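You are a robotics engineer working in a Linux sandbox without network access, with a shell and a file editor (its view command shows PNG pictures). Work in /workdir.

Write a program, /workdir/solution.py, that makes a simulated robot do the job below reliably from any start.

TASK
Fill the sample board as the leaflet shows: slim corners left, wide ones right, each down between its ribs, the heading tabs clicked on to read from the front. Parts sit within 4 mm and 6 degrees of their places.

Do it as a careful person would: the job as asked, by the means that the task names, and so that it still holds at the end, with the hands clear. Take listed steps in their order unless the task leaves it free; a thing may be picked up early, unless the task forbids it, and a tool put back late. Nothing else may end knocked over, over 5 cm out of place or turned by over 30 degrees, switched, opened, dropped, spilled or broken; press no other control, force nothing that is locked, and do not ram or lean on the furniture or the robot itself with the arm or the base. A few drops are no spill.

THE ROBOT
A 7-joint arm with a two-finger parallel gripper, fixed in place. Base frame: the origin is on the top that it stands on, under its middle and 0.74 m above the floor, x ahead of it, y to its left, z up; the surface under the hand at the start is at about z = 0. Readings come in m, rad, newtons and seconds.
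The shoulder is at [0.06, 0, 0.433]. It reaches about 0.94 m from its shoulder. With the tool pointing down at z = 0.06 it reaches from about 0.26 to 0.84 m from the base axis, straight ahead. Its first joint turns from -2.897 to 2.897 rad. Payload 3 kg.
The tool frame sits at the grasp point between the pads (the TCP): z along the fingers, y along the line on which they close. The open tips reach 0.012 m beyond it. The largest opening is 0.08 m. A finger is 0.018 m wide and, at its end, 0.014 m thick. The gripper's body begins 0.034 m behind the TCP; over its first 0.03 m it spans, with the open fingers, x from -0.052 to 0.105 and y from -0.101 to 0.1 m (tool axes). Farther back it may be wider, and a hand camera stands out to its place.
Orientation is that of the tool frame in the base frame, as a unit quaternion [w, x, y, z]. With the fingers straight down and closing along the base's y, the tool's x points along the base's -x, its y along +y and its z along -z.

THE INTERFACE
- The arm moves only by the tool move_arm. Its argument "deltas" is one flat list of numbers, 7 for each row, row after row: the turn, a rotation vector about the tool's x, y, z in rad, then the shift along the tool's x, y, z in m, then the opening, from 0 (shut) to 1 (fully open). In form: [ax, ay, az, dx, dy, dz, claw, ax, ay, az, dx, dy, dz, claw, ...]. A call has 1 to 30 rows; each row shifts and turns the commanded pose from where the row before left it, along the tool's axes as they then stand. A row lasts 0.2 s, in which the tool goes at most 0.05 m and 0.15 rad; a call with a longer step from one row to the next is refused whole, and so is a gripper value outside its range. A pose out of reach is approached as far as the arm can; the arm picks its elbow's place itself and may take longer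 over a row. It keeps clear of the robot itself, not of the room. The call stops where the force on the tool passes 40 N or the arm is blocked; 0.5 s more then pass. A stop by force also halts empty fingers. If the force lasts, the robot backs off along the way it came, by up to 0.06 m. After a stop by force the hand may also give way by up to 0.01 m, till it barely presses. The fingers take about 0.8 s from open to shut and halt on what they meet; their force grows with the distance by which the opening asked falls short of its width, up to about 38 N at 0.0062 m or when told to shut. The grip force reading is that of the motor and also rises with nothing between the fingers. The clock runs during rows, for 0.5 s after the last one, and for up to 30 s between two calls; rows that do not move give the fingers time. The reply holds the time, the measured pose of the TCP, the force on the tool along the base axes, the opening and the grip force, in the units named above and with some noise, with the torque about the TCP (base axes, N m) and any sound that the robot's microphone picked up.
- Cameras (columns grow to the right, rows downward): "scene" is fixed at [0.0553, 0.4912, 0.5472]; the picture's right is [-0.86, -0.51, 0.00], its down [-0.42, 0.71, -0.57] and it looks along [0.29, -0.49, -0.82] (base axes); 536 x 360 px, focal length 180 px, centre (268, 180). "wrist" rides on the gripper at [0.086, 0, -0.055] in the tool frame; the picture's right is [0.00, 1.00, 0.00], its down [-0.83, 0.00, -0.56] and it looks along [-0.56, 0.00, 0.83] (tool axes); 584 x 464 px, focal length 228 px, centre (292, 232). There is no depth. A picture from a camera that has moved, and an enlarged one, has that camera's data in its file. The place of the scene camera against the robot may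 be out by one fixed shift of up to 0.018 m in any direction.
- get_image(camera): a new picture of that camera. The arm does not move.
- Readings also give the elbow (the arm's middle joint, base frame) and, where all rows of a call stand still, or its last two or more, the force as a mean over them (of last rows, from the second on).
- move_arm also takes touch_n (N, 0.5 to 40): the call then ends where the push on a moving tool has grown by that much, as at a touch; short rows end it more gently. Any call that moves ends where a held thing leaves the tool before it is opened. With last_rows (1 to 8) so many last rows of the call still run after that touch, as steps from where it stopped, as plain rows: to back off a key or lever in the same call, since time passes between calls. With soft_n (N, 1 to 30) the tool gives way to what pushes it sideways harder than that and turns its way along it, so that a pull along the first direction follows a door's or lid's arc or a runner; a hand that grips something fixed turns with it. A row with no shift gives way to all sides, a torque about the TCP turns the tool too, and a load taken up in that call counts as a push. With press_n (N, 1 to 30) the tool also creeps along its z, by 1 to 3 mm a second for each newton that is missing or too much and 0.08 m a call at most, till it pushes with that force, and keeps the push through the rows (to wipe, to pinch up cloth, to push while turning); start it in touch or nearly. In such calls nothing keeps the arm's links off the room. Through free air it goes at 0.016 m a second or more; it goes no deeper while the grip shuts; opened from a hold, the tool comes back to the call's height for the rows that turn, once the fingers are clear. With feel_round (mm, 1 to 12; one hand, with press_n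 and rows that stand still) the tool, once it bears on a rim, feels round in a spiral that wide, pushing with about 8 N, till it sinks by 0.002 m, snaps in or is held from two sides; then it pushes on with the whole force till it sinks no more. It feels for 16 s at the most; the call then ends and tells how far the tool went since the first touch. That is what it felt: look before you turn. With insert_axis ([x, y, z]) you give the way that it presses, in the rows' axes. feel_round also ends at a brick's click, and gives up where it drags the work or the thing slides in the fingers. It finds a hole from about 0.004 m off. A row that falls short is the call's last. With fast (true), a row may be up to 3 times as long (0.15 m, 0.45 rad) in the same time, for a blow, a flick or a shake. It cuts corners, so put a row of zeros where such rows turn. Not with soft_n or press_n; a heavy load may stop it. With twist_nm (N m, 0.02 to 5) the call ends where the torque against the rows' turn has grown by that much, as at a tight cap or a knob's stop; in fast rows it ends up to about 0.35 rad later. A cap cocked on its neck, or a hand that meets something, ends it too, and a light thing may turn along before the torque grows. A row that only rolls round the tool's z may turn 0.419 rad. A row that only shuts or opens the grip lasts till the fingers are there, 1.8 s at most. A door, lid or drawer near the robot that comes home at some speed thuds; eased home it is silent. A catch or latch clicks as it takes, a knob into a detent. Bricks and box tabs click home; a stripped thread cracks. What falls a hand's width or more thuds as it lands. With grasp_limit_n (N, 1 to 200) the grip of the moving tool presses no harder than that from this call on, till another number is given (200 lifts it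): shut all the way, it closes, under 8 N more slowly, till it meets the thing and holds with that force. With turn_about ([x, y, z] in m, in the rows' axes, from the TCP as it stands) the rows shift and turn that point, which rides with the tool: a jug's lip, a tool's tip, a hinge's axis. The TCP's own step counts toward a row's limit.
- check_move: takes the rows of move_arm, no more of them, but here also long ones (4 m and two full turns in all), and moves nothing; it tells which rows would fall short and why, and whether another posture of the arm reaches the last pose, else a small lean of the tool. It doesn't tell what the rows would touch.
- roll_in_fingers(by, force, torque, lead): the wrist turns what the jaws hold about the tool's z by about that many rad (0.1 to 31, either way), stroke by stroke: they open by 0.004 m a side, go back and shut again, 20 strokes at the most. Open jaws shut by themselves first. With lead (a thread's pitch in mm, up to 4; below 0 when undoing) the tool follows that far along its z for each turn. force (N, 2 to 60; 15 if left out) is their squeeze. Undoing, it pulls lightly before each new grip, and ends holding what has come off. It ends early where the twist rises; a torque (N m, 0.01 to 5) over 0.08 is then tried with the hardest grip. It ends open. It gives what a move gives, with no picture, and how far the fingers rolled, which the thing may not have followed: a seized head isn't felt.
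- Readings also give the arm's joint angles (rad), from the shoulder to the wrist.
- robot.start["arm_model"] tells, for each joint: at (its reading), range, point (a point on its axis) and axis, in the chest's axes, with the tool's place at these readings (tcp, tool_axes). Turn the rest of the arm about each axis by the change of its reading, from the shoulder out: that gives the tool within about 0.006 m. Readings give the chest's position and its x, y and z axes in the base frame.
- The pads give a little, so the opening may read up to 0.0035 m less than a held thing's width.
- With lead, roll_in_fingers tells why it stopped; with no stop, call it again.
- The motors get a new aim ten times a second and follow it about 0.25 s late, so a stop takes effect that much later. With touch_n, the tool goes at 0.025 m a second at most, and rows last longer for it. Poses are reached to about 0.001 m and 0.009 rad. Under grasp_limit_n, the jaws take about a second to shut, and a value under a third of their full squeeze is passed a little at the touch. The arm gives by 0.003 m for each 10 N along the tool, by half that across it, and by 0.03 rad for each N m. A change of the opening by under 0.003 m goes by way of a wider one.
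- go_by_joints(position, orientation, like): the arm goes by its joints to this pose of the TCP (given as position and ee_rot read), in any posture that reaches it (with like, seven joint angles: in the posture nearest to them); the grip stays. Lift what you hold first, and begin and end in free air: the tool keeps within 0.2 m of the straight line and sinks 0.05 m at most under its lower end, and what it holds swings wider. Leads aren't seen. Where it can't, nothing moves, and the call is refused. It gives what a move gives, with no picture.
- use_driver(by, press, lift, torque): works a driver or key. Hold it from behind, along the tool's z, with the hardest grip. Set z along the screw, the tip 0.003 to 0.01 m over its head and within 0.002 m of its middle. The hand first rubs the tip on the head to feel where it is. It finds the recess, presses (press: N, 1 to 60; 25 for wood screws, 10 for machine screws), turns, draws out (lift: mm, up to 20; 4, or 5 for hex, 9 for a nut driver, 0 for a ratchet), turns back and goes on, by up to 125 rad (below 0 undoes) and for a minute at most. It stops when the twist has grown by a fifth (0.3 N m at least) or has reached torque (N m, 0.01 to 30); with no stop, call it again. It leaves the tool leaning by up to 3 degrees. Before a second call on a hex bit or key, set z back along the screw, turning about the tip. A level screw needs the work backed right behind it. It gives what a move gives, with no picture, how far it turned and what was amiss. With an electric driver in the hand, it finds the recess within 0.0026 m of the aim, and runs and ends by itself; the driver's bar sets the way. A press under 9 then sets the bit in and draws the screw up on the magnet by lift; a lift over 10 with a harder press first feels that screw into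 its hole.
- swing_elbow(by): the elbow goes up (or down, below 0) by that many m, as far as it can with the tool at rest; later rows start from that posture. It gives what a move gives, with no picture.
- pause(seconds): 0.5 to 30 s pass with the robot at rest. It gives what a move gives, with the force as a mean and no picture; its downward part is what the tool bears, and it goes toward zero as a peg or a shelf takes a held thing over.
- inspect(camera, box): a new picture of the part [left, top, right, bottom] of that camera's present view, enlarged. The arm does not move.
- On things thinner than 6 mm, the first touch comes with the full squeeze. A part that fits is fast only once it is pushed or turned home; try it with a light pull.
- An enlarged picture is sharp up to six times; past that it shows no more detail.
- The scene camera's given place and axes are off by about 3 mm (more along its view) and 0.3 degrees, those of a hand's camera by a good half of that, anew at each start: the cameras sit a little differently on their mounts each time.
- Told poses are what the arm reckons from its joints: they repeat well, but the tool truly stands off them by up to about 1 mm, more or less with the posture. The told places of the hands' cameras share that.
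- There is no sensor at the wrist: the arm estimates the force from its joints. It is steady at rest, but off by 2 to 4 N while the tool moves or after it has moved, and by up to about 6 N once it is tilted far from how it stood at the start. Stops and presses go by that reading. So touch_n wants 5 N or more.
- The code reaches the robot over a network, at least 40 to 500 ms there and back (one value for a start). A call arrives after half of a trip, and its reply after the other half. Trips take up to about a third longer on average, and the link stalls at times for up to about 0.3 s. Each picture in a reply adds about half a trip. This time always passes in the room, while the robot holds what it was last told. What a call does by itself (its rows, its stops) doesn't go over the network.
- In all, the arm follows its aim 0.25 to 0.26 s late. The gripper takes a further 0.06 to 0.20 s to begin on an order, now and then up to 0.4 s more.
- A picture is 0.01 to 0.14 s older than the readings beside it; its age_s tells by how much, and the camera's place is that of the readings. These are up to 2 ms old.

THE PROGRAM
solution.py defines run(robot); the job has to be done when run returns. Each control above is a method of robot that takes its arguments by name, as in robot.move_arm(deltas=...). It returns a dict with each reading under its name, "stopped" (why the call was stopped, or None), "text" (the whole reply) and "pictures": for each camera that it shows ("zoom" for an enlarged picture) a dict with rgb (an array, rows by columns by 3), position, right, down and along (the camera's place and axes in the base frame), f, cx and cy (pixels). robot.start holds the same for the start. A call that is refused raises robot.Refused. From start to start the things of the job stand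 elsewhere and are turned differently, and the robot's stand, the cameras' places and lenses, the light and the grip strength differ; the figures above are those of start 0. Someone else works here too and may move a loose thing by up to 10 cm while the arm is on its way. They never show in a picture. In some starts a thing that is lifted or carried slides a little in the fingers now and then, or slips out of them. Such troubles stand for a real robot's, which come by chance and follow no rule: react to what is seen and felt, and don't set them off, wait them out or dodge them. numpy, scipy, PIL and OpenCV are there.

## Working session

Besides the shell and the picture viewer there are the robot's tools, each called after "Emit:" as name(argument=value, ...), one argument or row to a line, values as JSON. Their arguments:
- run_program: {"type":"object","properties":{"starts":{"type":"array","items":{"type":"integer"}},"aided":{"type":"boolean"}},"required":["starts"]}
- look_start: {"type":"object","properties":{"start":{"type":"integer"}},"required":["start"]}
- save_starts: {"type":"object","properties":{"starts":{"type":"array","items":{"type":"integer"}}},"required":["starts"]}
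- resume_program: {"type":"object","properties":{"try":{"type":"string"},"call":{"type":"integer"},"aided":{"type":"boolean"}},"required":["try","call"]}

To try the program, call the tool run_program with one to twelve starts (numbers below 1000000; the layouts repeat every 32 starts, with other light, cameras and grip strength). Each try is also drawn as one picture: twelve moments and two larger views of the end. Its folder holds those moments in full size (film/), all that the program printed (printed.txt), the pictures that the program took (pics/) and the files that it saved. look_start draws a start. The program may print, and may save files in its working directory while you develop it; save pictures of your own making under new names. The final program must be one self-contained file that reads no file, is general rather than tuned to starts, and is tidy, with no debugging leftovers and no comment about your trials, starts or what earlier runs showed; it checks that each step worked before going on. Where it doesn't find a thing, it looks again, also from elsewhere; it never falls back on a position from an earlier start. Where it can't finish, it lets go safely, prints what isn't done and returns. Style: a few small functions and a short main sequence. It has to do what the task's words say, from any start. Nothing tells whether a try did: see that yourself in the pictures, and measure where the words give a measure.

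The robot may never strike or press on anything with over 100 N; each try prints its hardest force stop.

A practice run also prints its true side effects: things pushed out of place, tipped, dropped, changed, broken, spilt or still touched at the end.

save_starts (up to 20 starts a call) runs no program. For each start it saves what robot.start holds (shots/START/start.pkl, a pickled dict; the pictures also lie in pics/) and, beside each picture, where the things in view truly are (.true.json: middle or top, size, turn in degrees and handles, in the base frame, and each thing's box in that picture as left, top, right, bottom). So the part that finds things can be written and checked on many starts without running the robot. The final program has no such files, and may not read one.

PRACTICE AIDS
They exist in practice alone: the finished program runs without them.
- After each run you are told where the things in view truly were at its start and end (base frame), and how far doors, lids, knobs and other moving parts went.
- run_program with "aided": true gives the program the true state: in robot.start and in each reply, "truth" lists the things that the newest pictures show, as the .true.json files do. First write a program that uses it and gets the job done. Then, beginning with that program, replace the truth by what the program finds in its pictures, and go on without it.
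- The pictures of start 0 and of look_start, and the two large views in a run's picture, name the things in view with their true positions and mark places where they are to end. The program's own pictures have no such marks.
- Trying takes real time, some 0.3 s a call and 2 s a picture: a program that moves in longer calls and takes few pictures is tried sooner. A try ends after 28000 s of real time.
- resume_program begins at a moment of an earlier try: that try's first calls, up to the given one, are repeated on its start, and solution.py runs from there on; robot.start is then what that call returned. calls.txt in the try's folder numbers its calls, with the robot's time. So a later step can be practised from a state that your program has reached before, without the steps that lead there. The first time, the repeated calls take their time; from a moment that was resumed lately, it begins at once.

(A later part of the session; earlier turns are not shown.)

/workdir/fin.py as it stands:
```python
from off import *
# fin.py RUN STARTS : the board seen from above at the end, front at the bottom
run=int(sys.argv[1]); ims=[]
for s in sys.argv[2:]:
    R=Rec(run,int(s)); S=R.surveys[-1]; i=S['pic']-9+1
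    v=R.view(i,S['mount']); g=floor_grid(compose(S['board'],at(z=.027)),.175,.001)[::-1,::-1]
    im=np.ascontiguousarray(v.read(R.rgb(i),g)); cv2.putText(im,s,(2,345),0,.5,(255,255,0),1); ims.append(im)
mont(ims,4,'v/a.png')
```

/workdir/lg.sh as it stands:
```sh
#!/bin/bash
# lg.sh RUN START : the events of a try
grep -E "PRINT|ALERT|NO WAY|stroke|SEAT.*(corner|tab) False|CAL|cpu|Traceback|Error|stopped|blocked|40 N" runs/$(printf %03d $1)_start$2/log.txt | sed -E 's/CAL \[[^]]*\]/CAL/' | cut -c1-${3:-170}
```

```bash
cd /workdir; for s in 2 4 6 7 16; do echo "== $s"; ./lg.sh 29 $s 200 | grep -vE "touch_n.*(touch|stopped at)|CAL" | grep -vE "'touch_n'" | head -20; done; python fin.py 29 2 4 6 7 16
```

```text
== 2
[71]   go_by_joints 0  [299.6, 702.3, 62.2] w0.0 F [0.0, -2.0, -0.0] q4 1.58 side 127 t110 the held thing left the tool stopped: the held thing left the tool; the commanded pose is now the measured on
[71] PRINT Trying again: the held thing left the tool.
[456] CHOOSE medium tab up at (674.0 563.3 0.0 -91.6°) NO WAY
[456] CHOOSE stroke medium tab at (674.0 563.3 0.0 -91.6°) (625.6 604.9 27.7 -106.6° 26° 0°) (545.6 604.9 27.7 -106.6° 26° 0°) 0.08
[709] PRINT The board is filled.
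[709] cpu 79.113128832 MB 406
== 4
[61] PRINT Trying again: the slim red corner has slid in the fingers.
[430] PRINT Trying again: the medium black corner is not where it was.
[564] CHOOSE stroke wide red corner at (236.9 126.2 19.0 135.3°) (217.8 125.4 50.1 7.8° 17° -0°) (198.5 124.5 45.1 7.5° 17° 0°) 0.0
[850] PRINT The board is filled.
[850] cpu 108.600398422 MB 425
== 6
[62] PRINT Trying again: the board has been moved.
[131]   move_arm 4 {'press_n': 10} [246.3, 256.4, 31.3] w65.3 F [-0.0, 1.0, 2.0] q4 2.77 side -2 t208 stopped in row 4: the force on the tool passed its limit at 40 N (the readings are from after the 
[598] PRINT The board is filled.
[598] cpu 71.91578733600001 MB 400
== 7
[243] CHOOSE medium black corner up at (214.6 89.5 0.0 128.6°) NO WAY
[243] CHOOSE stroke medium black corner at (214.6 89.5 0.0 128.6°) (199.2 91.2 31.9 -6.4° 32° 0°) (278.5 101.1 31.9 -6.4° 32° 0°) 0.0
[516] CHOOSE medium tab up at (610.7 630.1 0.0 -66.3°) NO WAY
[516] CHOOSE stroke medium tab at (610.7 630.1 0.0 -66.3°) (561.1 613.8 27.1 -66.3° 17° -0°) (481.1 614.0 27.1 -66.3° 17° -0°) 0.08
[681] PRINT The board is filled.
[681] cpu 70.51260459800001 MB 411
== 16
[550] PRINT The board is filled.
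[550] cpu 49.487362794 MB 382
```

View /workdir/v/a.png

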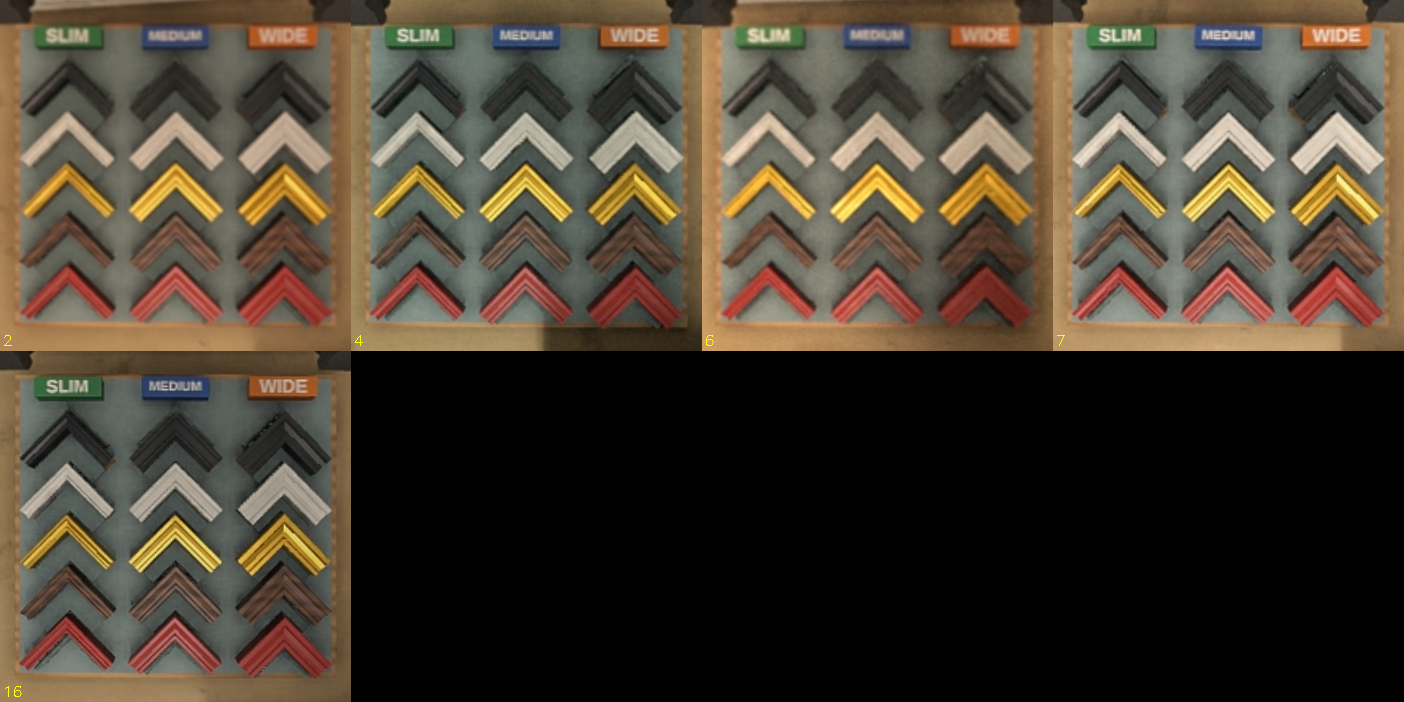

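```bash
cd /workdir && cat sl.sh; ./sl.sh 29 4 405 470 210 | grep -v "go_by_joints" | head -50; echo; ./sl.sh 29 6 118 138 230
```

```text
#!/bin/bash
# sl.sh RUN START FROM TO : part of a log
awk -v a=$3 -v b=$4 '{n=substr($1,2)+0; if(n>=a&&n<=b)print}' runs/$(printf %03d $1)_start$2/log.txt | sed -E "s/\{'position.*\]\} /{} /; s/ +/ /g" | cut -c1-${5:-200}
[408] refit medium white corner pic 61 score 0.97 moved (0.2 0.0 0.0 0.0°) err (0.0 0.7 0.0 -0.7°) true-goal None
[409] move_arm 2 {'touch_n': 8} [274.0, 490.8, 18.9] w79.2 F [1.0, 0.0, 1.0] q4 2.11 side 1 t680 
[410] move_arm 1 [274.1, 490.6, 17.9] w65.3 F [1.0, 1.0, 0.0] q4 2.10 side -0 t682 
[411] move_arm 3 [273.6, 490.2, 60.3] w65.3 F [2.0, -0.0, 1.0] q4 2.17 side -0 t684 
[415] held medium white corner pic 62 score 0.88 moved (-0.5 0.0 0.0 0.0°) err (1.2 -0.2 0.0 -0.7°) true-goal (-1.3 0.0 28.0 0.8°)
[416] move_arm 1 {'touch_n': 8} [339.8, 251.4, 42.3] w65.3 F [2.0, -1.0, 1.0] q4 2.63 side -4 t690 
[417] move_arm 8 {'touch_n': 8} [340.5, 252.0, 36.8] w65.3 F [3.0, -1.0, 2.0] q4 2.62 side -3 t692 stopped in row 7: the force on the tool changed by as much as was asked 
[418] move_arm 4 {'press_n': 10} [341.7, 250.7, 35.0] w65.3 F [2.0, -4.0, 9.0] q4 2.62 side -1 t694 
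[419] move_arm 4 {'press_n': 10} [342.3, 250.9, 31.9] w65.3 F [1.0, -3.0, 2.0] q4 2.61 side -1 t696 
[419] SEAT medium white corner True (2.0 0.2 -0.1 -0.2°) False
[420] move_arm 1 [342.5, 250.3, 31.7] w74.5 F [1.0, 1.0, 1.0] q4 2.61 side -2 t698 
[421] move_arm 2 [341.8, 250.2, 60.0] w74.5 F [3.0, 0.0, 0.0] q4 2.66 side -3 t699 
[422] refit medium white corner pic 63 score 0.95 moved (1.0 0.0 0.0 -0.3°) err (0.3 -0.0 -0.0 -1.1°) true-goal (0.7 0.0 0.0 0.8°)
[422] CHOOSE medium black corner up at (252.4 -163.3 0.0 127.8°) grasp (33.0 6.7 20.1 -90.0° 17° 0°) w 0.066 to goal
[423] move_arm 1 [342.0, 250.3, 59.8] w79.2 F [3.0, 0.0, 1.0] q4 2.66 side -3 t701 
[430] refit medium black corner pic 64 score 0.02 moved (-16.5 2.8 0.0 20.9°) err (3.7 -48.5 0.0 19.7°) true-goal None
[430] PRINT Trying again: the medium black corner is not where it was.
[431] move_arm 2 [227.5, -141.4, 85.0] w79.2 F [2.0, -1.0, 2.0] q4 2.97 side 125 t713 
[435] move_arm 1 [381.9, -114.3, 85.2] w79.2 F [2.0, 1.0, 2.0] q4 2.68 side 43 t720 
[439] refit board pic 65 score 0.39 moved (-2.5 1.5 0.0 0.0°) err None true-goal None
[459] CAL [ 2.1 -0.3 0. -1.9 -0.1 4.8] (307.1 233.2 0.0 -0.0°) 0.09

[118] go_by_joints 0 [442.5, 395.2, 60.1] w80.0 F [-2.0, 0.0, 0.0] q4 2.11 side -1 t190 
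[119] go_by_joints 0 [442.6, 394.9, 60.1] w80.0 F [-2.0, 1.0, 0.0] q4 2.11 side -2 t191 
[120] refit slim red corner pic 23 score 0.90 moved (0.5 -0.2 0.0 -1.1°) err (-0.2 -2.4 0.0 -1.1°) true-goal None
[121] move_arm 2 {'touch_n': 8} [442.4, 394.8, 17.8] w80.0 F [-1.0, 0.0, -0.0] q4 2.06 side -1 t194 
[122] move_arm 1 [442.4, 394.7, 17.7] w65.3 F [-1.0, 0.0, -1.0] q4 2.06 side -1 t196 
[123] move_arm 3 [442.8, 395.2, 60.0] w65.3 F [-2.0, 0.0, -0.0] q4 2.12 side -1 t197 
[124] go_by_joints 0 [379.0, 362.4, 60.6] w65.3 F [-1.0, 1.0, -2.0] q4 2.35 side 1 t199 
[125] go_by_joints 0 [320.3, 324.4, 59.7] w65.3 F [-1.0, 0.0, 0.0] q4 2.55 side 2 t200 
[126] go_by_joints 0 [265.9, 283.2, 59.6] w65.3 F [-2.0, 0.0, 0.0] q4 2.73 side 0 t201 
[127] go_by_joints 0 [245.9, 255.7, 59.9] w65.3 F [-1.0, 1.0, -1.0] q4 2.82 side -2 t202 
[128] held slim red corner pic 24 score 0.97 moved (0.8 0.0 0.0 0.0°) err (-0.1 -1.1 -0.2 -0.6°) true-goal (0.6 1.8 28.0 0.5°)
[129] move_arm 1 {'touch_n': 8} [245.7, 255.0, 42.8] w65.3 F [-2.0, 1.0, 0.0] q4 2.79 side -3 t204 
[130] move_arm 8 {'touch_n': 8} [246.5, 255.9, 34.3] w65.3 F [-2.0, -0.0, 1.0] q4 2.77 side -3 t206 stopped in row 8: the force on the tool changed by as much as was asked 
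[131] move_arm 4 {'press_n': 10} [246.3, 256.4, 31.3] w65.3 F [-0.0, 1.0, 2.0] q4 2.77 side -2 t208 stopped in row 4: the force on the tool passed its limit at 40 N (the readings are from after the stop) 
[131] SEAT slim red corner True (0.4 0.9 -0.7 0.0°) False
[132] move_arm 1 [246.3, 256.5, 31.2] w74.2 F [-0.0, 1.0, 2.0] q4 2.77 side -2 t209 
[133] move_arm 2 [246.0, 256.0, 59.7] w74.3 F [-1.0, 1.0, 0.0] q4 2.82 side -2 t210 
[134] refit slim red corner pic 25 score 0.90 moved (1.2 0.8 0.0 -0.3°) err (0.6 -2.0 0.0 -0.8°) true-goal (0.6 2.8 0.0 0.5°)
[134] CHOOSE slim brown corner up at (221.8 518.6 0.0 171.9°) grasp (33.0 6.0 18.0 -90.0°) w 0.066 to goal
[135] go_by_joints 0 [265.8, 283.2, 60.0] w74.3 F [-2.0, 0.0, -0.0] q4 2.73 side -0 t212 
[136] move_arm 1 [265.8, 283.2, 60.1] w79.3 F [-1.0, 1.0, -0.0] q4 2.73 side -0 t213 
[137] go_by_joints 0 [239.7, 377.1, 59.4] w79.3 F [-2.0, 0.0, 1.0] q4 2.54 side -1 t214 
[138] go_by_joints 0 [187.7, 482.5, 59.7] w79.3 F [-3.0, 1.0, -1.0] q4 2.29 side -3 t216 
```

Emit:
run_program(
  starts=[32,40,41,43,44],
  aided=true,
)

```text
start 32: the program ran to its end; ended at 1304 s after 743 calls; force stops 0; side effects: none; picture: runs/030_start32/film.png
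truly, at the start (base frame, m): sample board middle [0.349, 0.233, 0.011], turned -87.0 degrees; slim black corner sample middle [0.302, -0.016, 0.009], turned -89.0 degrees; slim white corner sample middle [0.373, 0.486, 0.009], turned -92.0 degrees; slim gold corner sample middle [0.325, -0.181, 0.009], turned -77.0 degrees; slim brown corner sample middle [0.175, 0.515, 0.009], turned -74.0 degrees; slim red corner sample middle [0.443, 0.483, 0.009], turned -87.0 degrees; medium black corner sample middle [0.197, -0.037, 0.009], turned -122.0 degrees; medium white corner sample middle [0.292, 0.489, 0.009], turned -84.0 degrees; medium gold corner sample middle [0.441, 0.607, 0.009], turned -90.0 degrees; medium brown corner sample middle [0.441, -0.016, 0.009], turned -89.0 degrees; medium red corner sample middle [0.372, -0.018, 0.009], turned -90.0 degrees; wide black corner sample middle [0.439, -0.137, 0.009], turned -90.0 degrees; wide white corner sample middle [0.369, 0.608, 0.009], turned -92.0 degrees; wide gold corner sample middle [0.509, -0.017, 0.009], turned -87.0 degrees; wide brown corner sample middle [0.519, 0.601, 0.009], turned -98.0 degrees; wide red corner sample middle [0.509, 0.484, 0.009], turned -89.0 degrees
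truly, at the end (base frame, m): sample board middle [0.349, 0.232, 0.011], turned -87.0 degrees; slim black corner sample middle [0.43, 0.345, 0.023], turned -87.0 degrees; slim white corner sample middle [0.378, 0.342, 0.023], turned -87.0 degrees; slim gold corner sample middle [0.328, 0.34, 0.023], turned -87.0 degrees; slim brown corner sample middle [0.278, 0.336, 0.023], turned -86.0 degrees; slim red corner sample middle [0.226, 0.334, 0.023], turned -87.0 degrees; medium black corner sample middle [0.435, 0.237, 0.023], turned -86.0 degrees; medium white corner sample middle [0.383, 0.234, 0.023], turned -87.0 degrees; medium gold corner sample middle [0.333, 0.231, 0.023], turned -86.0 degrees; medium brown corner sample middle [0.282, 0.228, 0.023], turned -87.0 degrees; medium red corner sample middle [0.231, 0.226, 0.023], turned -87.0 degrees; wide black corner sample middle [0.439, 0.13, 0.023], turned -87.0 degrees; wide white corner sample middle [0.388, 0.126, 0.023], turned -86.0 degrees; wide gold corner sample middle [0.338, 0.124, 0.023], turned -86.0 degrees; wide brown corner sample middle [0.287, 0.121, 0.023], turned -86.0 degrees; wide red corner sample middle [0.235, 0.117, 0.023], turned -87.0 degrees
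4 prints; last: The board is filled.

start 40: the program ran to its end; ended at 790 s after 608 calls; force stops 0; side effects: none; picture: runs/030_start40/film.png
truly, at the start (base frame, m): sample board middle [0.354, 0.296, 0.011], turned -91.0 degrees; slim black corner sample middle [0.296, 0.012, 0.009], turned -87.0 degrees; slim white corner sample middle [0.373, 0.536, 0.009], turned -92.0 degrees; slim gold corner sample middle [0.332, -0.122, 0.009], turned -79.0 degrees; slim brown corner sample middle [0.199, 0.675, 0.009], turned -60.0 degrees; slim red corner sample middle [0.441, 0.536, 0.009], turned -89.0 degrees; medium black corner sample middle [0.194, -0.001, 0.009], turned -121.0 degrees; medium white corner sample middle [0.187, 0.544, 0.009], turned -60.0 degrees; medium gold corner sample middle [0.441, 0.657, 0.009], turned -90.0 degrees; medium brown corner sample middle [0.441, 0.034, 0.009], turned -89.0 degrees; medium red corner sample middle [0.371, 0.037, 0.009], turned -94.0 degrees; wide black corner sample middle [0.441, -0.106, 0.009], turned -88.0 degrees; wide white corner sample middle [0.369, 0.658, 0.009], turned -92.0 degrees; wide gold corner sample middle [0.509, 0.033, 0.009], turned -87.0 degrees; wide brown corner sample middle [0.53, 0.69, 0.009], turned -107.0 degrees; wide red corner sample middle [0.509, 0.534, 0.009], turned -89.0 degrees
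truly, at the end (base frame, m): sample board middle [0.354, 0.296, 0.011], turned -91.0 degrees; slim black corner sample middle [0.442, 0.402, 0.023], turned -91.0 degrees; slim white corner sample middle [0.391, 0.404, 0.023], turned -91.0 degrees; slim gold corner sample middle [0.341, 0.405, 0.023], turned -91.0 degrees; slim brown corner sample middle [0.29, 0.406, 0.023], turned -90.0 degrees; slim red corner sample middle [0.238, 0.407, 0.023], turned -91.0 degrees; medium black corner sample middle [0.439, 0.295, 0.023], turned -91.0 degrees; medium white corner sample middle [0.387, 0.296, 0.023], turned -90.0 degrees; medium gold corner sample middle [0.336, 0.297, 0.023], turned -91.0 degrees; medium brown corner sample middle [0.285, 0.298, 0.023], turned -91.0 degrees; medium red corner sample middle [0.235, 0.299, 0.023], turned -91.0 degrees; wide black corner sample middle [0.434, 0.187, 0.023], turned -91.0 degrees; wide white corner sample middle [0.383, 0.188, 0.023], turned -91.0 degrees; wide gold corner sample middle [0.333, 0.189, 0.023], turned -91.0 degrees; wide brown corner sample middle [0.282, 0.189, 0.023], turned -92.0 degrees; wide red corner sample middle [0.232, 0.191, 0.023], turned -91.0 degrees
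2 prints; last: The board is filled.

start 41: the program ran to its end; ended at 1134 s after 847 calls; force stops 1, the hardest at 40 N; side effects: none; picture: runs/030_start41/film.png
truly, at the start (base frame, m): sample board middle [0.302, 0.249, 0.011], turned -89.0 degrees; slim black corner sample middle [0.286, -0.003, 0.009], turned -85.0 degrees; slim white corner sample middle [0.356, 0.492, 0.009], turned -91.0 degrees; slim gold corner sample middle [0.345, -0.161, 0.009], turned -92.0 degrees; slim brown corner sample middle [0.235, 0.616, 0.009], turned -103.0 degrees; slim red corner sample middle [0.443, 0.483, 0.009], turned -87.0 degrees; medium black corner sample middle [0.214, -0.129, 0.009], turned -75.0 degrees; medium white corner sample middle [0.214, 0.499, 0.009], turned -84.0 degrees; medium gold corner sample middle [0.441, 0.607, 0.009], turned -90.0 degrees; medium brown corner sample middle [0.441, -0.016, 0.009], turned -89.0 degrees; medium red corner sample middle [0.371, -0.013, 0.009], turned -94.0 degrees; wide black corner sample middle [0.447, -0.128, 0.009], turned -88.0 degrees; wide white corner sample middle [0.369, 0.608, 0.009], turned -92.0 degrees; wide gold corner sample middle [0.509, -0.017, 0.009], turned -87.0 degrees; wide brown corner sample middle [0.523, 0.63, 0.009], turned -81.0 degrees; wide red corner sample middle [0.525, 0.505, 0.009], turned -98.0 degrees
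truly, at the end (base frame, m): sample board middle [0.293, 0.253, 0.011], turned -90.0 degrees; slim black corner sample middle [0.38, 0.361, 0.023], turned -90.0 degrees; slim white corner sample middle [0.329, 0.361, 0.023], turned -90.0 degrees; slim gold corner sample middle [0.278, 0.362, 0.023], turned -90.0 degrees; slim brown corner sample middle [0.227, 0.362, 0.023], turned -90.0 degrees; slim red corner sample middle [0.176, 0.362, 0.023], turned -90.0 degrees; medium black corner sample middle [0.378, 0.253, 0.023], turned -90.0 degrees; medium white corner sample middle [0.327, 0.253, 0.023], turned -90.0 degrees; medium gold corner sample middle [0.276, 0.253, 0.023], turned -90.0 degrees; medium brown corner sample middle [0.226, 0.254, 0.023], turned -90.0 degrees; medium red corner sample middle [0.174, 0.254, 0.023], turned -89.0 degrees; wide black corner sample middle [0.375, 0.145, 0.023], turned -90.0 degrees; wide white corner sample middle [0.324, 0.145, 0.023], turned -90.0 degrees; wide gold corner sample middle [0.275, 0.146, 0.023], turned -90.0 degrees; wide brown corner sample middle [0.223, 0.146, 0.023], turned -90.0 degrees; wide red corner sample middle [0.172, 0.146, 0.023], turned -90.0 degrees
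4 prints; last: The board is filled.

start 43: the program ran to its end; ended at 791 s after 597 calls; force stops 1, the hardest at 40 N; side effects: none; picture: runs/030_start43/film.png
truly, at the start (base frame, m): sample board middle [0.334, 0.14, 0.011], turned -95.0 degrees; slim black corner sample middle [0.273, -0.155, 0.009], turned -96.0 degrees; slim white corner sample middle [0.372, 0.383, 0.009], turned -90.0 degrees; slim gold corner sample middle [0.298, -0.285, 0.009], turned -101.0 degrees; slim brown corner sample middle [0.248, 0.533, 0.009], turned -86.0 degrees; slim red corner sample middle [0.443, 0.383, 0.009], turned -87.0 degrees; medium black corner sample middle [0.189, -0.148, 0.009], turned -90.0 degrees; medium white corner sample middle [0.179, 0.386, 0.009], turned -96.0 degrees; medium gold corner sample middle [0.441, 0.507, 0.009], turned -90.0 degrees; medium brown corner sample middle [0.441, -0.116, 0.009], turned -89.0 degrees; medium red corner sample middle [0.371, -0.113, 0.009], turned -94.0 degrees; wide black corner sample middle [0.457, -0.244, 0.009], turned -84.0 degrees; wide white corner sample middle [0.369, 0.508, 0.009], turned -92.0 degrees; wide gold corner sample middle [0.509, -0.117, 0.009], turned -87.0 degrees; wide brown corner sample middle [0.513, 0.55, 0.009], turned -84.0 degrees; wide red corner sample middle [0.521, 0.417, 0.009], turned -94.0 degrees
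truly, at the end (base frame, m): sample board middle [0.333, 0.139, 0.011], turned -94.0 degrees; slim black corner sample middle [0.426, 0.241, 0.023], turned -94.0 degrees; slim white corner sample middle [0.375, 0.244, 0.023], turned -93.0 degrees; slim gold corner sample middle [0.325, 0.248, 0.023], turned -93.0 degrees; slim brown corner sample middle [0.274, 0.251, 0.023], turned -93.0 degrees; slim red corner sample middle [0.223, 0.253, 0.023], turned -94.0 degrees; medium black corner sample middle [0.417, 0.133, 0.023], turned -93.0 degrees; medium white corner sample middle [0.366, 0.137, 0.023], turned -93.0 degrees; medium gold corner sample middle [0.315, 0.14, 0.023], turned -94.0 degrees; medium brown corner sample middle [0.265, 0.144, 0.023], turned -93.0 degrees; medium red corner sample middle [0.214, 0.147, 0.023], turned -94.0 degrees; wide black corner sample middle [0.408, 0.026, 0.023], turned -94.0 degrees; wide white corner sample middle [0.357, 0.029, 0.023], turned -94.0 degrees; wide gold corner sample middle [0.307, 0.032, 0.023], turned -94.0 degrees; wide brown corner sample middle [0.257, 0.035, 0.023], turned -93.0 degrees; wide red corner sample middle [0.204, 0.039, 0.023], turned -94.0 degrees
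2 prints; last: The board is filled.

start 44: the program ran to its end; ended at 749 s after 554 calls; force stops 0; side effects: none; picture: runs/030_start44/film.png
truly, at the start (base frame, m): sample board middle [0.356, 0.035, 0.011], turned -86.0 degrees; slim white corner sample middle [0.328, 0.277, 0.009], turned -95.0 degrees; slim brown corner sample middle [0.219, 0.415, 0.009], turned -85.0 degrees; slim red corner sample middle [0.411, 0.285, 0.009], turned -79.0 degrees; medium white corner sample middle [0.246, 0.287, 0.009], turned -92.0 degrees; medium gold corner sample middle [0.441, 0.407, 0.009], turned -90.0 degrees; wide white corner sample middle [0.369, 0.408, 0.009], turned -92.0 degrees; wide brown corner sample middle [0.522, 0.434, 0.009], turned -105.0 degrees; wide red corner sample middle [0.509, 0.284, 0.009], turned -89.0 degrees; blue heading tab middle [0.645, 0.314, 0.007], turned -57.0 degrees
truly, at the end (base frame, m): sample board middle [0.356, 0.035, 0.011], turned -86.0 degrees; slim black corner sample middle [0.436, 0.149, 0.023], turned -87.0 degrees; slim white corner sample middle [0.384, 0.145, 0.023], turned -87.0 degrees; slim gold corner sample middle [0.334, 0.142, 0.023], turned -87.0 degrees; slim brown corner sample middle [0.284, 0.139, 0.023], turned -86.0 degrees; slim red corner sample middle [0.233, 0.135, 0.023], turned -86.0 degrees; medium black corner sample middle [0.441, 0.04, 0.023], turned -86.0 degrees; medium white corner sample middle [0.39, 0.037, 0.023], turned -86.0 degrees; medium gold corner sample middle [0.339, 0.033, 0.023], turned -87.0 degrees; medium brown corner sample middle [0.288, 0.03, 0.023], turned -86.0 degrees; medium red corner sample middle [0.237, 0.027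, 0.023], turned -86.0 degrees; wide black corner sample middle [0.446, -0.068, 0.023], turned -87.0 degrees; wide white corner sample middle [0.395, -0.072, 0.023], turned -86.0 degrees; wide gold corner sample middle [0.344, -0.075, 0.023], turned -86.0 degrees; wide brown corner sample middle [0.293, -0.077, 0.023], turned -86.0 degrees; wide red corner sample middle [0.242, -0.081, 0.023], turned -86.0 degrees
2 prints; last: The board is filled.
```

```bash
cd /workdir; cat > e.sh <<'E'
#!/bin/bash
r=$1; shift
for s in "$@"; do echo "== $s"; ./lg.sh $r $s 400 | grep -vE "CAL|changed by as much|filled" | sed -E 's/ F \[.* t[0-9]+ / /; s/([0-9])\.[0-9]([ °,)]|\])/\1\2/g; s/ \(the readings.*//; s/; the commanded.*//' | cut -c1-150| head -24; done
E
chmod +x e.sh; ./e.sh 30 32 40 41 43 44; python fin.py 30 32 40 41 43 44
```

```text
== 32
[64] PRINT Trying again: the slim brown corner is not where it was.
[218]   go_by_joints 0  [293, 260, 60] w0 the held thing left the tool stopped: the held thing left the tool
[218] PRINT Trying again: the held thing left the tool.
[434]   move_arm 3  [509, -0, 59] w0 stopped in row 3: the held thing left the tool 
[434] PRINT Trying again: stopped in row 3: the held thing left the tool.
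[743] cpu 97.22197042500001 MB 413
== 40
[431]   go_by_joints 0  [583, 591, 57] w0 the held thing left the tool stopped: the held thing left the tool
[431] PRINT Trying again: the held thing left the tool.
[608] cpu 58.471779489000006 MB 418
== 41
[176]   go_by_joints 0  [251, 292, 62] w9 the held thing left the tool stopped: the held thing left the tool
[180] PRINT Trying again: the held thing left the tool.
[427] CHOOSE stroke wide red corner at (223 145 19 135°) (208 145 50 0° 32° 0°) (188 145 45 0° 32° 0°) 0.0
[509]   move_arm 1  [274, 160, 31] w78 stopped in row 1: the force on the tool passed its limit at 40 N
[540] PRINT Trying again: the wide black corner is not where it was.
[649] PRINT Trying again: the slim tab has slid in the fingers.
[847] cpu 83.191560907 MB 424
== 43
[82] PRINT Trying again: the slim brown corner has slid in the fingers.
[360] CHOOSE stroke wide red corner at (255 36 19 131°) (240 38 50 -25° 32° 0°) (220 39 45 -26° 32° 0°) 0.0
[373]   move_arm 12 {'press_n': 8} [226, 39, 51] w0 stopped in row 11: the force on the tool passed its limit at 40 N
[597] cpu 71.967124019 MB 400
== 44
[127] PRINT Trying again: the slim white corner is not where it was.
[554] cpu 68.281748417 MB 397
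```

View /workdir/v/a.png

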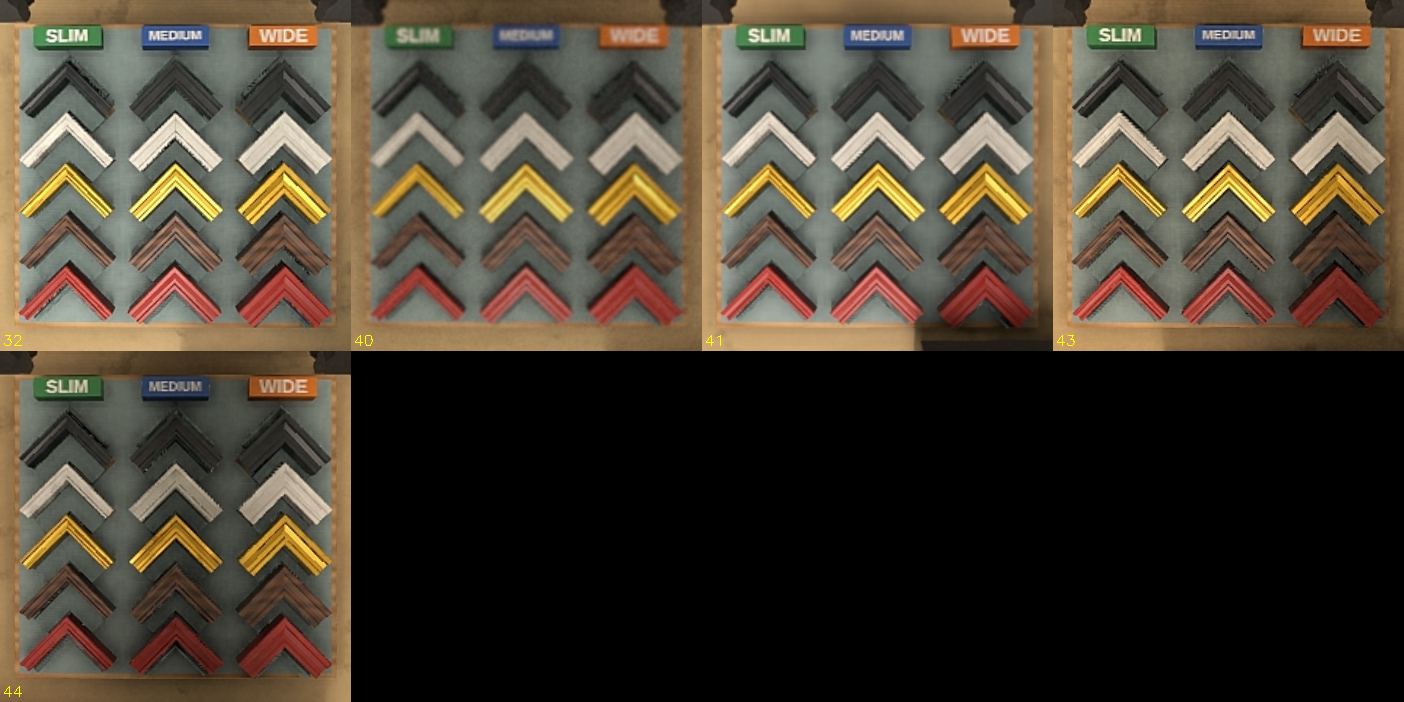

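```bash
cd /workdir && grep -E "CAL" runs/030_start41/log.txt | sed -E 's/CAL \[[^]]*\]/CAL/'; ./sl.sh 30 41 480 514 200 | grep -v "go_by_joints" | sed -E 's/stopped in row [0-9]+: the force on the tool changed.*/TOUCH/' | head -50;  ./sl.sh 30 41 174 181 170
```

```text
[25] CAL (301.4 248.5 0.0 0.8°) 0.122
[205] CAL (293.3 253.8 0.0 0.1°) 0.091
[566] CAL (292.3 253.6 0.0 0.2°) 0.084
[678] CAL (292.4 253.7 0.0 0.1°) 0.086
[828] CAL (292.2 252.7 0.0 -0.1°) 0.085
[484] held wide brown corner pic 64 score 0.89 moved (0.2 0.0 0.0 0.0°) err (-1.3 -0.5 0.3 -0.1°) true-goal (1.4 0.3 28.0 -0.1°)
[485] move_arm 1 {'touch_n': 8} [224.7, 162.8, 45.3] w65.1 F [0.0, 1.0, 2.0] q4 2.88 side 2 t677 
[486] move_arm 8 {'touch_n': 8} [224.5, 162.6, 33.5] w65.1 F [2.0, -1.0, -1.0] q4 2.85 side 3 t680 TOUCH
[486] SEAT wide brown corner True (-0.3 0.1 -0.6 0.4°) False
[487] move_arm 1 [224.5, 162.6, 33.4] w74.1 F [1.0, -0.0, -1.0] q4 2.85 side 3 t681 
[488] move_arm 2 [224.6, 163.1, 61.5] w74.1 F [1.0, 1.0, 0.0] q4 2.90 side 2 t682 
[489] refit wide brown corner pic 65 score 0.93 moved (-1.7 -0.3 0.0 0.3°) err (-1.2 -1.1 0.0 -0.6°) true-goal (-0.6 0.8 0.0 0.9°)
[489] CHOOSE wide gold corner up at (540.4 -15.0 0.0 138.9°) grasp (33.0 11.0 18.0 -90.0°) w 0.066 to goal
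[492] move_arm 1 [308.3, 246.6, 61.5] w79.1 F [-0.0, 1.0, 0.0] q4 2.58 side 2 t686 
[496] refit wide gold corner pic 66 score 0.97 moved (-1.2 -1.8 0.0 -1.1°) err (-0.9 -1.4 0.0 -0.2°) true-goal None
[497] move_arm 2 {'touch_n': 8} [507.4, -2.8, 18.1] w79.1 F [-0.0, 0.0, 1.0] q4 2.39 side -2 t692 
[498] move_arm 1 [507.4, -2.8, 18.1] w65.1 F [-0.0, 1.0, 1.0] q4 2.39 side -2 t694 
[499] move_arm 3 [506.6, -3.0, 60.6] w65.1 F [1.0, 2.0, 1.0] q4 2.46 side -3 t695 
[502] POSTURE [ 0.65 0.55 -0. 2.74 -0.01 -0.15 -0.14] [ 0.63 0.55 0.07 2.73 0.26 -0.14 -0.36]
[505] held wide gold corner pic 67 score 0.91 moved (0.2 0.0 0.0 0.0°) err (-0.6 -0.7 1.0 0.0°) true-goal (0.7 1.2 27.0 -0.1°)
[506] move_arm 1 {'touch_n': 8} [274.5, 161.4, 42.6] w65.1 F [-0.0, 2.0, 0.0] q4 2.88 side 28 t703 
[507] move_arm 8 {'touch_n': 8} [274.2, 161.0, 35.5] w65.1 F [0.0, 0.0, 1.0] q4 2.87 side 30 t706 TOUCH
[508] move_arm 4 {'press_n': 10} [273.8, 160.8, 32.2] w65.1 F [0.0, 0.0, 5.0] q4 2.86 side 31 t707 
[508] SEAT wide gold corner True (-0.5 -0.5 0.2 0.1°) False
[509] move_arm 1 [274.0, 160.8, 31.1] w78.0 F [-1.0, 0.0, -0.0] q4 2.86 side 33 t708 stopped in row 1: the force on the tool passed its limit at 40 N (the readings are from after the stop) 
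[510] move_arm 2 [274.1, 161.1, 59.4] w74.1 F [-1.0, 2.0, -1.0] q4 2.92 side 26 t709 
[511] refit wide gold corner pic 68 score 0.93 moved (0.0 -0.5 0.0 -0.3°) err (-0.7 -1.7 0.0 -0.2°) true-goal (0.7 1.2 0.0 -0.1°)
[511] CHOOSE wide white corner up at (399.4 606.3 0.0 133.2°) grasp (33.0 11.0 18.0 -90.0°) w 0.066 to goal
[514] move_arm 1 [340.0, 211.0, 59.3] w78.9 F [0.0, -1.0, -0.0] q4 2.73 side 5 t713 
[174] go_by_joints 0 [391.0, 114.6, 62.3] w65.1 F [-0.0, -1.0, -0.0] q4 2.59 side 27 t248 
[175] go_by_joints 0 [336.1, 215.3, 62.2] w65.1 F [0.0, 1.0, -0.0] q4 2.58 side 4 t249 
[176] go_by_joints 0 [251.0, 292.2, 62.3] w9.7 F [-1.0, 1.0, -0.0] q4 2.58 side -7 t251 the held thing left the tool stopped: the held thing left the tool; the commanded 
[177] go_by_joints 0 [335.9, 215.9, 62.2] w0.0 F [-1.0, -0.0, 0.0] q4 2.58 side 9 t253 
[178] go_by_joints 0 [390.0, 115.3, 61.9] w0.0 F [2.0, 1.0, 0.0] q4 2.59 side 25 t255 
[179] go_by_joints 0 [440.4, 2.4, 62.1] w0.0 F [-1.0, 3.0, 0.0] q4 2.52 side 40 t256 
[180] move_arm 2 {'touch_n': 8} [441.7, 1.3, 20.9] w0.0 F [1.0, 1.0, 0.0] q4 2.46 side 49 t259 
[180] PRINT Trying again: the held thing left the tool.
[181] move_arm 5 [441.4, 1.1, 85.2] w0.0 F [1.0, 0.0, 1.0] q4 2.55 side 36 t261 
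```

Emit:
run_program(
  starts=[46,47,49,50,56],
  aided=true,
)

```text
start 46: the program ran to its end; ended at 796 s after 575 calls; force stops 0; side effects: none; picture: runs/031_start46/film.png
truly, at the start (base frame, m): sample board middle [0.363, -0.067, 0.011], turned -90.0 degrees; slim white corner sample middle [0.353, 0.181, 0.009], turned -93.0 degrees; slim brown corner sample middle [0.301, 0.327, 0.009], turned -88.0 degrees; slim red corner sample middle [0.44, 0.195, 0.009], turned -85.0 degrees; medium white corner sample middle [0.254, 0.178, 0.009], turned -108.0 degrees; medium gold corner sample middle [0.451, 0.349, 0.009], turned -84.0 degrees; medium brown corner sample middle [0.441, -0.316, 0.009], turned -89.0 degrees; wide white corner sample middle [0.369, 0.308, 0.009], turned -92.0 degrees; wide gold corner sample middle [0.513, -0.33, 0.009], turned -90.0 degrees; wide brown corner sample middle [0.542, 0.335, 0.009], turned -85.0 degrees; wide red corner sample middle [0.509, 0.184, 0.009], turned -89.0 degrees; blue heading tab middle [0.599, 0.233, 0.007], turned -99.0 degrees; orange heading tab middle [0.588, -0.392, 0.007], turned -71.0 degrees; sample board leaflet middle [0.648, -0.057, 0.133], turned -90.0 degrees
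truly, at the end (base frame, m): sample board middle [0.362, -0.067, 0.011], turned -90.0 degrees; slim black corner sample middle [0.448, 0.041, 0.023], turned -90.0 degrees; slim white corner sample middle [0.397, 0.042, 0.023], turned -90.0 degrees; slim gold corner sample middle [0.347, 0.042, 0.023], turned -90.0 degrees; slim brown corner sample middle [0.297, 0.041, 0.023], turned -90.0 degrees; slim red corner sample middle [0.244, 0.041, 0.023], turned -90.0 degrees; medium black corner sample middle [0.446, -0.066, 0.023], turned -90.0 degrees; medium white corner sample middle [0.396, -0.067, 0.023], turned -90.0 degrees; medium gold corner sample middle [0.345, -0.067, 0.023], turned -90.0 degrees; medium brown corner sample middle [0.294, -0.066, 0.023], turned -90.0 degrees; medium red corner sample middle [0.244, -0.066, 0.023], turned -90.0 degrees; wide black corner sample middle [0.445, -0.174, 0.023], turned -90.0 degrees; wide white corner sample middle [0.395, -0.175, 0.023], turned -89.0 degrees; wide gold corner sample middle [0.344, -0.175, 0.023], turned -90.0 degrees; wide brown corner sample middle [0.292, -0.175, 0.023], turned -90.0 degrees; wide red corner sample middle [0.242, -0.175, 0.023], turned -91.0 degrees
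2 prints; last: The board is filled.

start 47: the program ran to its end; ended at 892 s after 617 calls; force stops 0; side effects: none; picture: runs/031_start47/film.png
truly, at the start (base frame, m): sample board middle [0.36, 0.236, 0.011], turned -92.0 degrees; slim black corner sample middle [0.232, -0.005, 0.009], turned -78.0 degrees; slim white corner sample middle [0.372, 0.486, 0.009], turned -92.0 degrees; slim gold corner sample middle [0.37, -0.179, 0.009], turned -94.0 degrees; slim brown corner sample middle [0.207, 0.627, 0.009], turned -119.0 degrees; slim red corner sample middle [0.442, 0.483, 0.009], turned -87.0 degrees; medium black corner sample middle [0.236, -0.16, 0.009], turned -107.0 degrees; medium white corner sample middle [0.291, 0.479, 0.009], turned -85.0 degrees; medium gold corner sample middle [0.459, 0.638, 0.009], turned -89.0 degrees; medium brown corner sample middle [0.441, -0.016, 0.009], turned -89.0 degrees; medium red corner sample middle [0.371, -0.013, 0.009], turned -94.0 degrees; wide black corner sample middle [0.447, -0.136, 0.009], turned -94.0 degrees; wide white corner sample middle [0.369, 0.608, 0.009], turned -92.0 degrees; wide gold corner sample middle [0.509, -0.017, 0.009], turned -87.0 degrees; wide brown corner sample middle [0.549, 0.64, 0.009], turned -108.0 degrees; wide red corner sample middle [0.509, 0.484, 0.009], turned -89.0 degrees
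truly, at the end (base frame, m): sample board middle [0.36, 0.237, 0.011], turned -92.0 degrees; slim black corner sample middle [0.449, 0.343, 0.023], turned -91.0 degrees; slim white corner sample middle [0.398, 0.344, 0.023], turned -92.0 degrees; slim gold corner sample middle [0.347, 0.346, 0.023], turned -91.0 degrees; slim brown corner sample middle [0.297, 0.347, 0.023], turned -91.0 degrees; slim red corner sample middle [0.245, 0.348, 0.023], turned -91.0 degrees; medium black corner sample middle [0.444, 0.234, 0.023], turned -91.0 degrees; medium white corner sample middle [0.393, 0.236, 0.023], turned -91.0 degrees; medium gold corner sample middle [0.343, 0.237, 0.023], turned -91.0 degrees; medium brown corner sample middle [0.292, 0.239, 0.023], turned -90.0 degrees; medium red corner sample middle [0.241, 0.24, 0.023], turned -92.0 degrees; wide black corner sample middle [0.439, 0.126, 0.023], turned -92.0 degrees; wide white corner sample middle [0.388, 0.128, 0.023], turned -91.0 degrees; wide gold corner sample middle [0.338, 0.13, 0.023], turned -91.0 degrees; wide brown corner sample middle [0.287, 0.131, 0.023], turned -91.0 degrees; wide red corner sample middle [0.236, 0.132, 0.023], turned -91.0 degrees
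2 prints; last: The board is filled.

start 49: the program ran to its end; ended at 972 s after 677 calls; force stops 0; side effects: none; picture: runs/031_start49/film.png
truly, at the start (base frame, m): sample board middle [0.302, 0.231, 0.011], turned -90.0 degrees; slim black corner sample middle [0.296, -0.021, 0.009], turned -93.0 degrees; slim white corner sample middle [0.362, 0.486, 0.009], turned -86.0 degrees; slim gold corner sample middle [0.377, -0.149, 0.009], turned -95.0 degrees; slim brown corner sample middle [0.21, 0.6, 0.009], turned -83.0 degrees; slim red corner sample middle [0.443, 0.471, 0.009], turned -90.0 degrees; medium black corner sample middle [0.218, -0.055, 0.009], turned -86.0 degrees; medium white corner sample middle [0.23, 0.458, 0.009], turned -9.0 degrees; medium gold corner sample middle [0.449, 0.643, 0.009], turned -86.0 degrees; medium brown corner sample middle [0.441, -0.016, 0.009], turned -89.0 degrees; medium red corner sample middle [0.371, -0.013, 0.009], turned -94.0 degrees; wide black corner sample middle [0.461, -0.18, 0.009], turned -86.0 degrees; wide white corner sample middle [0.369, 0.608, 0.009], turned -92.0 degrees; wide gold corner sample middle [0.509, -0.034, 0.009], turned -88.0 degrees; wide brown corner sample middle [0.548, 0.638, 0.009], turned -87.0 degrees; wide red corner sample middle [0.509, 0.484, 0.009], turned -89.0 degrees
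truly, at the end (base frame, m): sample board middle [0.302, 0.23, 0.011], turned -90.0 degrees; slim black corner sample middle [0.39, 0.337, 0.023], turned -91.0 degrees; slim white corner sample middle [0.339, 0.338, 0.023], turned -90.0 degrees; slim gold corner sample middle [0.288, 0.338, 0.023], turned -90.0 degrees; slim brown corner sample middle [0.237, 0.338, 0.023], turned -90.0 degrees; slim red corner sample middle [0.186, 0.34, 0.023], turned -90.0 degrees; medium black corner sample middle [0.387, 0.23, 0.023], turned -90.0 degrees; medium white corner sample middle [0.337, 0.23, 0.023], turned -90.0 degrees; medium gold corner sample middle [0.285, 0.231, 0.023], turned -90.0 degrees; medium brown corner sample middle [0.234, 0.23, 0.023], turned -90.0 degrees; medium red corner sample middle [0.184, 0.23, 0.023], turned -90.0 degrees; wide black corner sample middle [0.385, 0.121, 0.023], turned -91.0 degrees; wide white corner sample middle [0.334, 0.121, 0.023], turned -91.0 degrees; wide gold corner sample middle [0.284, 0.122, 0.023], turned -91.0 degrees; wide brown corner sample middle [0.233, 0.123, 0.023], turned -90.0 degrees; wide red corner sample middle [0.18, 0.123, 0.023], turned -91.0 degrees
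1 prints; last: The board is filled.

start 50: the program ran to its end; ended at 641 s after 519 calls; force stops 0; side effects: none; picture: runs/031_start50/film.png
truly, at the start (base frame, m): sample board middle [0.361, 0.132, 0.011], turned -88.0 degrees; slim black corner sample middle [0.261, -0.107, 0.009], turned -88.0 degrees; slim white corner sample middle [0.37, 0.393, 0.009], turned -89.0 degrees; slim gold corner sample middle [0.372, -0.237, 0.009], turned -91.0 degrees; slim brown corner sample middle [0.166, 0.419, 0.009], turned -56.0 degrees; slim red corner sample middle [0.443, 0.383, 0.009], turned -87.0 degrees; medium black corner sample middle [0.294, -0.236, 0.009], turned -97.0 degrees; medium white corner sample middle [0.284, 0.371, 0.009], turned -92.0 degrees; medium gold corner sample middle [0.456, 0.531, 0.009], turned -81.0 degrees; medium brown corner sample middle [0.441, -0.116, 0.009], turned -89.0 degrees; medium red corner sample middle [0.371, -0.113, 0.009], turned -94.0 degrees; wide black corner sample middle [0.451, -0.265, 0.009], turned -78.0 degrees; wide white corner sample middle [0.369, 0.508, 0.009], turned -92.0 degrees; wide gold corner sample middle [0.513, -0.138, 0.009], turned -85.0 degrees; wide brown corner sample middle [0.549, 0.545, 0.009], turned 82.0 degrees; wide red corner sample middle [0.509, 0.384, 0.009], turned -89.0 degrees
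truly, at the end (base frame, m): sample board middle [0.361, 0.131, 0.011], turned -88.0 degrees; slim black corner sample middle [0.445, 0.242, 0.023], turned -89.0 degrees; slim white corner sample middle [0.394, 0.239, 0.023], turned -88.0 degrees; slim gold corner sample middle [0.344, 0.239, 0.023], turned -89.0 degrees; slim brown corner sample middle [0.293, 0.237, 0.023], turned -88.0 degrees; slim red corner sample middle [0.241, 0.236, 0.023], turned -89.0 degrees; medium black corner sample middle [0.446, 0.133, 0.023], turned -89.0 degrees; medium white corner sample middle [0.395, 0.131, 0.023], turned -88.0 degrees; medium gold corner sample middle [0.345, 0.131, 0.023], turned -89.0 degrees; medium brown corner sample middle [0.294, 0.129, 0.023], turned -89.0 degrees; medium red corner sample middle [0.243, 0.128, 0.023], turned -88.0 degrees; wide black corner sample middle [0.448, 0.025, 0.023], turned -89.0 degrees; wide white corner sample middle [0.397, 0.023, 0.023], turned -88.0 degrees; wide gold corner sample middle [0.346, 0.023, 0.023], turned -89.0 degrees; wide brown corner sample middle [0.295, 0.021, 0.023], turned -88.0 degrees; wide red corner sample middle [0.244, 0.019, 0.023], turned -88.0 degrees
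1 prints; last: The board is filled.

start 56: the program ran to its end; ended at 1126 s after 761 calls; force stops 1, the hardest at 40 N; side effects: none; picture: runs/031_start56/film.png
truly, at the start (base frame, m): sample board middle [0.292, 0.279, 0.011], turned -90.0 degrees; slim black corner sample middle [0.214, 0.032, 0.009], turned -97.0 degrees; slim white corner sample middle [0.35, 0.535, 0.009], turned -81.0 degrees; slim gold corner sample middle [0.359, -0.078, 0.009], turned -87.0 degrees; slim brown corner sample middle [0.232, 0.652, 0.009], turned -116.0 degrees; slim red corner sample middle [0.441, 0.531, 0.009], turned -88.0 degrees; medium black corner sample middle [0.181, -0.094, 0.009], turned 35.0 degrees; medium white corner sample middle [0.203, 0.516, 0.009], turned -100.0 degrees; medium gold corner sample middle [0.441, 0.657, 0.009], turned -90.0 degrees; medium brown corner sample middle [0.441, 0.034, 0.009], turned -89.0 degrees; medium red corner sample middle [0.371, 0.037, 0.009], turned -94.0 degrees; wide black corner sample middle [0.454, -0.093, 0.009], turned -92.0 degrees; wide white corner sample middle [0.369, 0.658, 0.009], turned -92.0 degrees; wide gold corner sample middle [0.508, 0.023, 0.009], turned -92.0 degrees; wide brown corner sample middle [0.517, 0.68, 0.009], turned -98.0 degrees; wide red corner sample middle [0.509, 0.534, 0.009], turned -89.0 degrees
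truly, at the end (base frame, m): sample board middle [0.292, 0.279, 0.011], turned -90.0 degrees; slim black corner sample middle [0.378, 0.387, 0.023], turned -90.0 degrees; slim white corner sample middle [0.328, 0.386, 0.023], turned -89.0 degrees; slim gold corner sample middle [0.277, 0.387, 0.023], turned -90.0 degrees; slim brown corner sample middle [0.226, 0.386, 0.023], turned -90.0 degrees; slim red corner sample middle [0.175, 0.386, 0.023], turned -89.0 degrees; medium black corner sample middle [0.377, 0.279, 0.023], turned -90.0 degrees; medium white corner sample middle [0.326, 0.278, 0.023], turned -90.0 degrees; medium gold corner sample middle [0.275, 0.278, 0.023], turned -90.0 degrees; medium brown corner sample middle [0.225, 0.278, 0.023], turned -90.0 degrees; medium red corner sample middle [0.174, 0.278, 0.023], turned -90.0 degrees; wide black corner sample middle [0.376, 0.171, 0.023], turned -90.0 degrees; wide white corner sample middle [0.324, 0.17, 0.023], turned -90.0 degrees; wide gold corner sample middle [0.274, 0.17, 0.023], turned -89.0 degrees; wide brown corner sample middle [0.224, 0.171, 0.023], turned -90.0 degrees; wide red corner sample middle [0.172, 0.17, 0.023], turned -91.0 degrees
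1 prints; last: The board is filled.
```

```bash
cd /workdir; ./e.sh 31 46 47 49 50 56; python fin.py 31 46 47 49 50 56
```

```text
== 46
[210] ALERT heard: thud
[211]   go_by_joints 0  [458, 251, 59] w0 the held thing left the tool stopped: the held thing left the tool
[211] PRINT Trying again: the held thing left the tool.
[575] cpu 65.78452268500001 MB 393
== 47
[399] CHOOSE medium tab up at (638 522 0 -110°) NO WAY
[399] CHOOSE stroke medium tab at (638 522 0 -110°) (596 552 25 54°) (516 552 25 54°) 0.08
[518]   go_by_joints 0  [452, -49, 56] w0 the held thing left the tool stopped: the held thing left the tool
[518] PRINT Trying again: the held thing left the tool.
[617] cpu 59.378556990999996 MB 416
== 49
[307] CHOOSE stroke wide red corner at (233 121 19 134°) (218 121 50 -0° 32° 0°) (198 122 45 -0° 32° 0°) 0.0
[480] CHOOSE wide tab up at (672 -31 0 -78°) NO WAY
[480] CHOOSE stroke wide tab at (672 -31 0 -78°) (621 -41 25 101°) (541 -41 25 101°) 0.08
[677] cpu 62.186718926000005 MB 409
== 50
[519] cpu 50.493388349 MB 393
== 56
[96]   move_arm 4 {'press_n': 10} [275, 406, 31] w65 stopped in row 4: the force on the tool passed its limit at 40 N
[224] CHOOSE medium black corner up at (164 -70 0 -99°) NO WAY
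[224] CHOOSE stroke medium black corner at (164 -70 0 -99°) (199 -127 31 27° 46° -0°) (278 -124 31 27° 46° -0°) 0.08
[357] CHOOSE stroke wide red corner at (222 170 19 135°) (207 170 50 0° 32° 0°) (187 170 45 0° 32° 0°) 0.0
[761] cpu 80.432532166 MB 435
```

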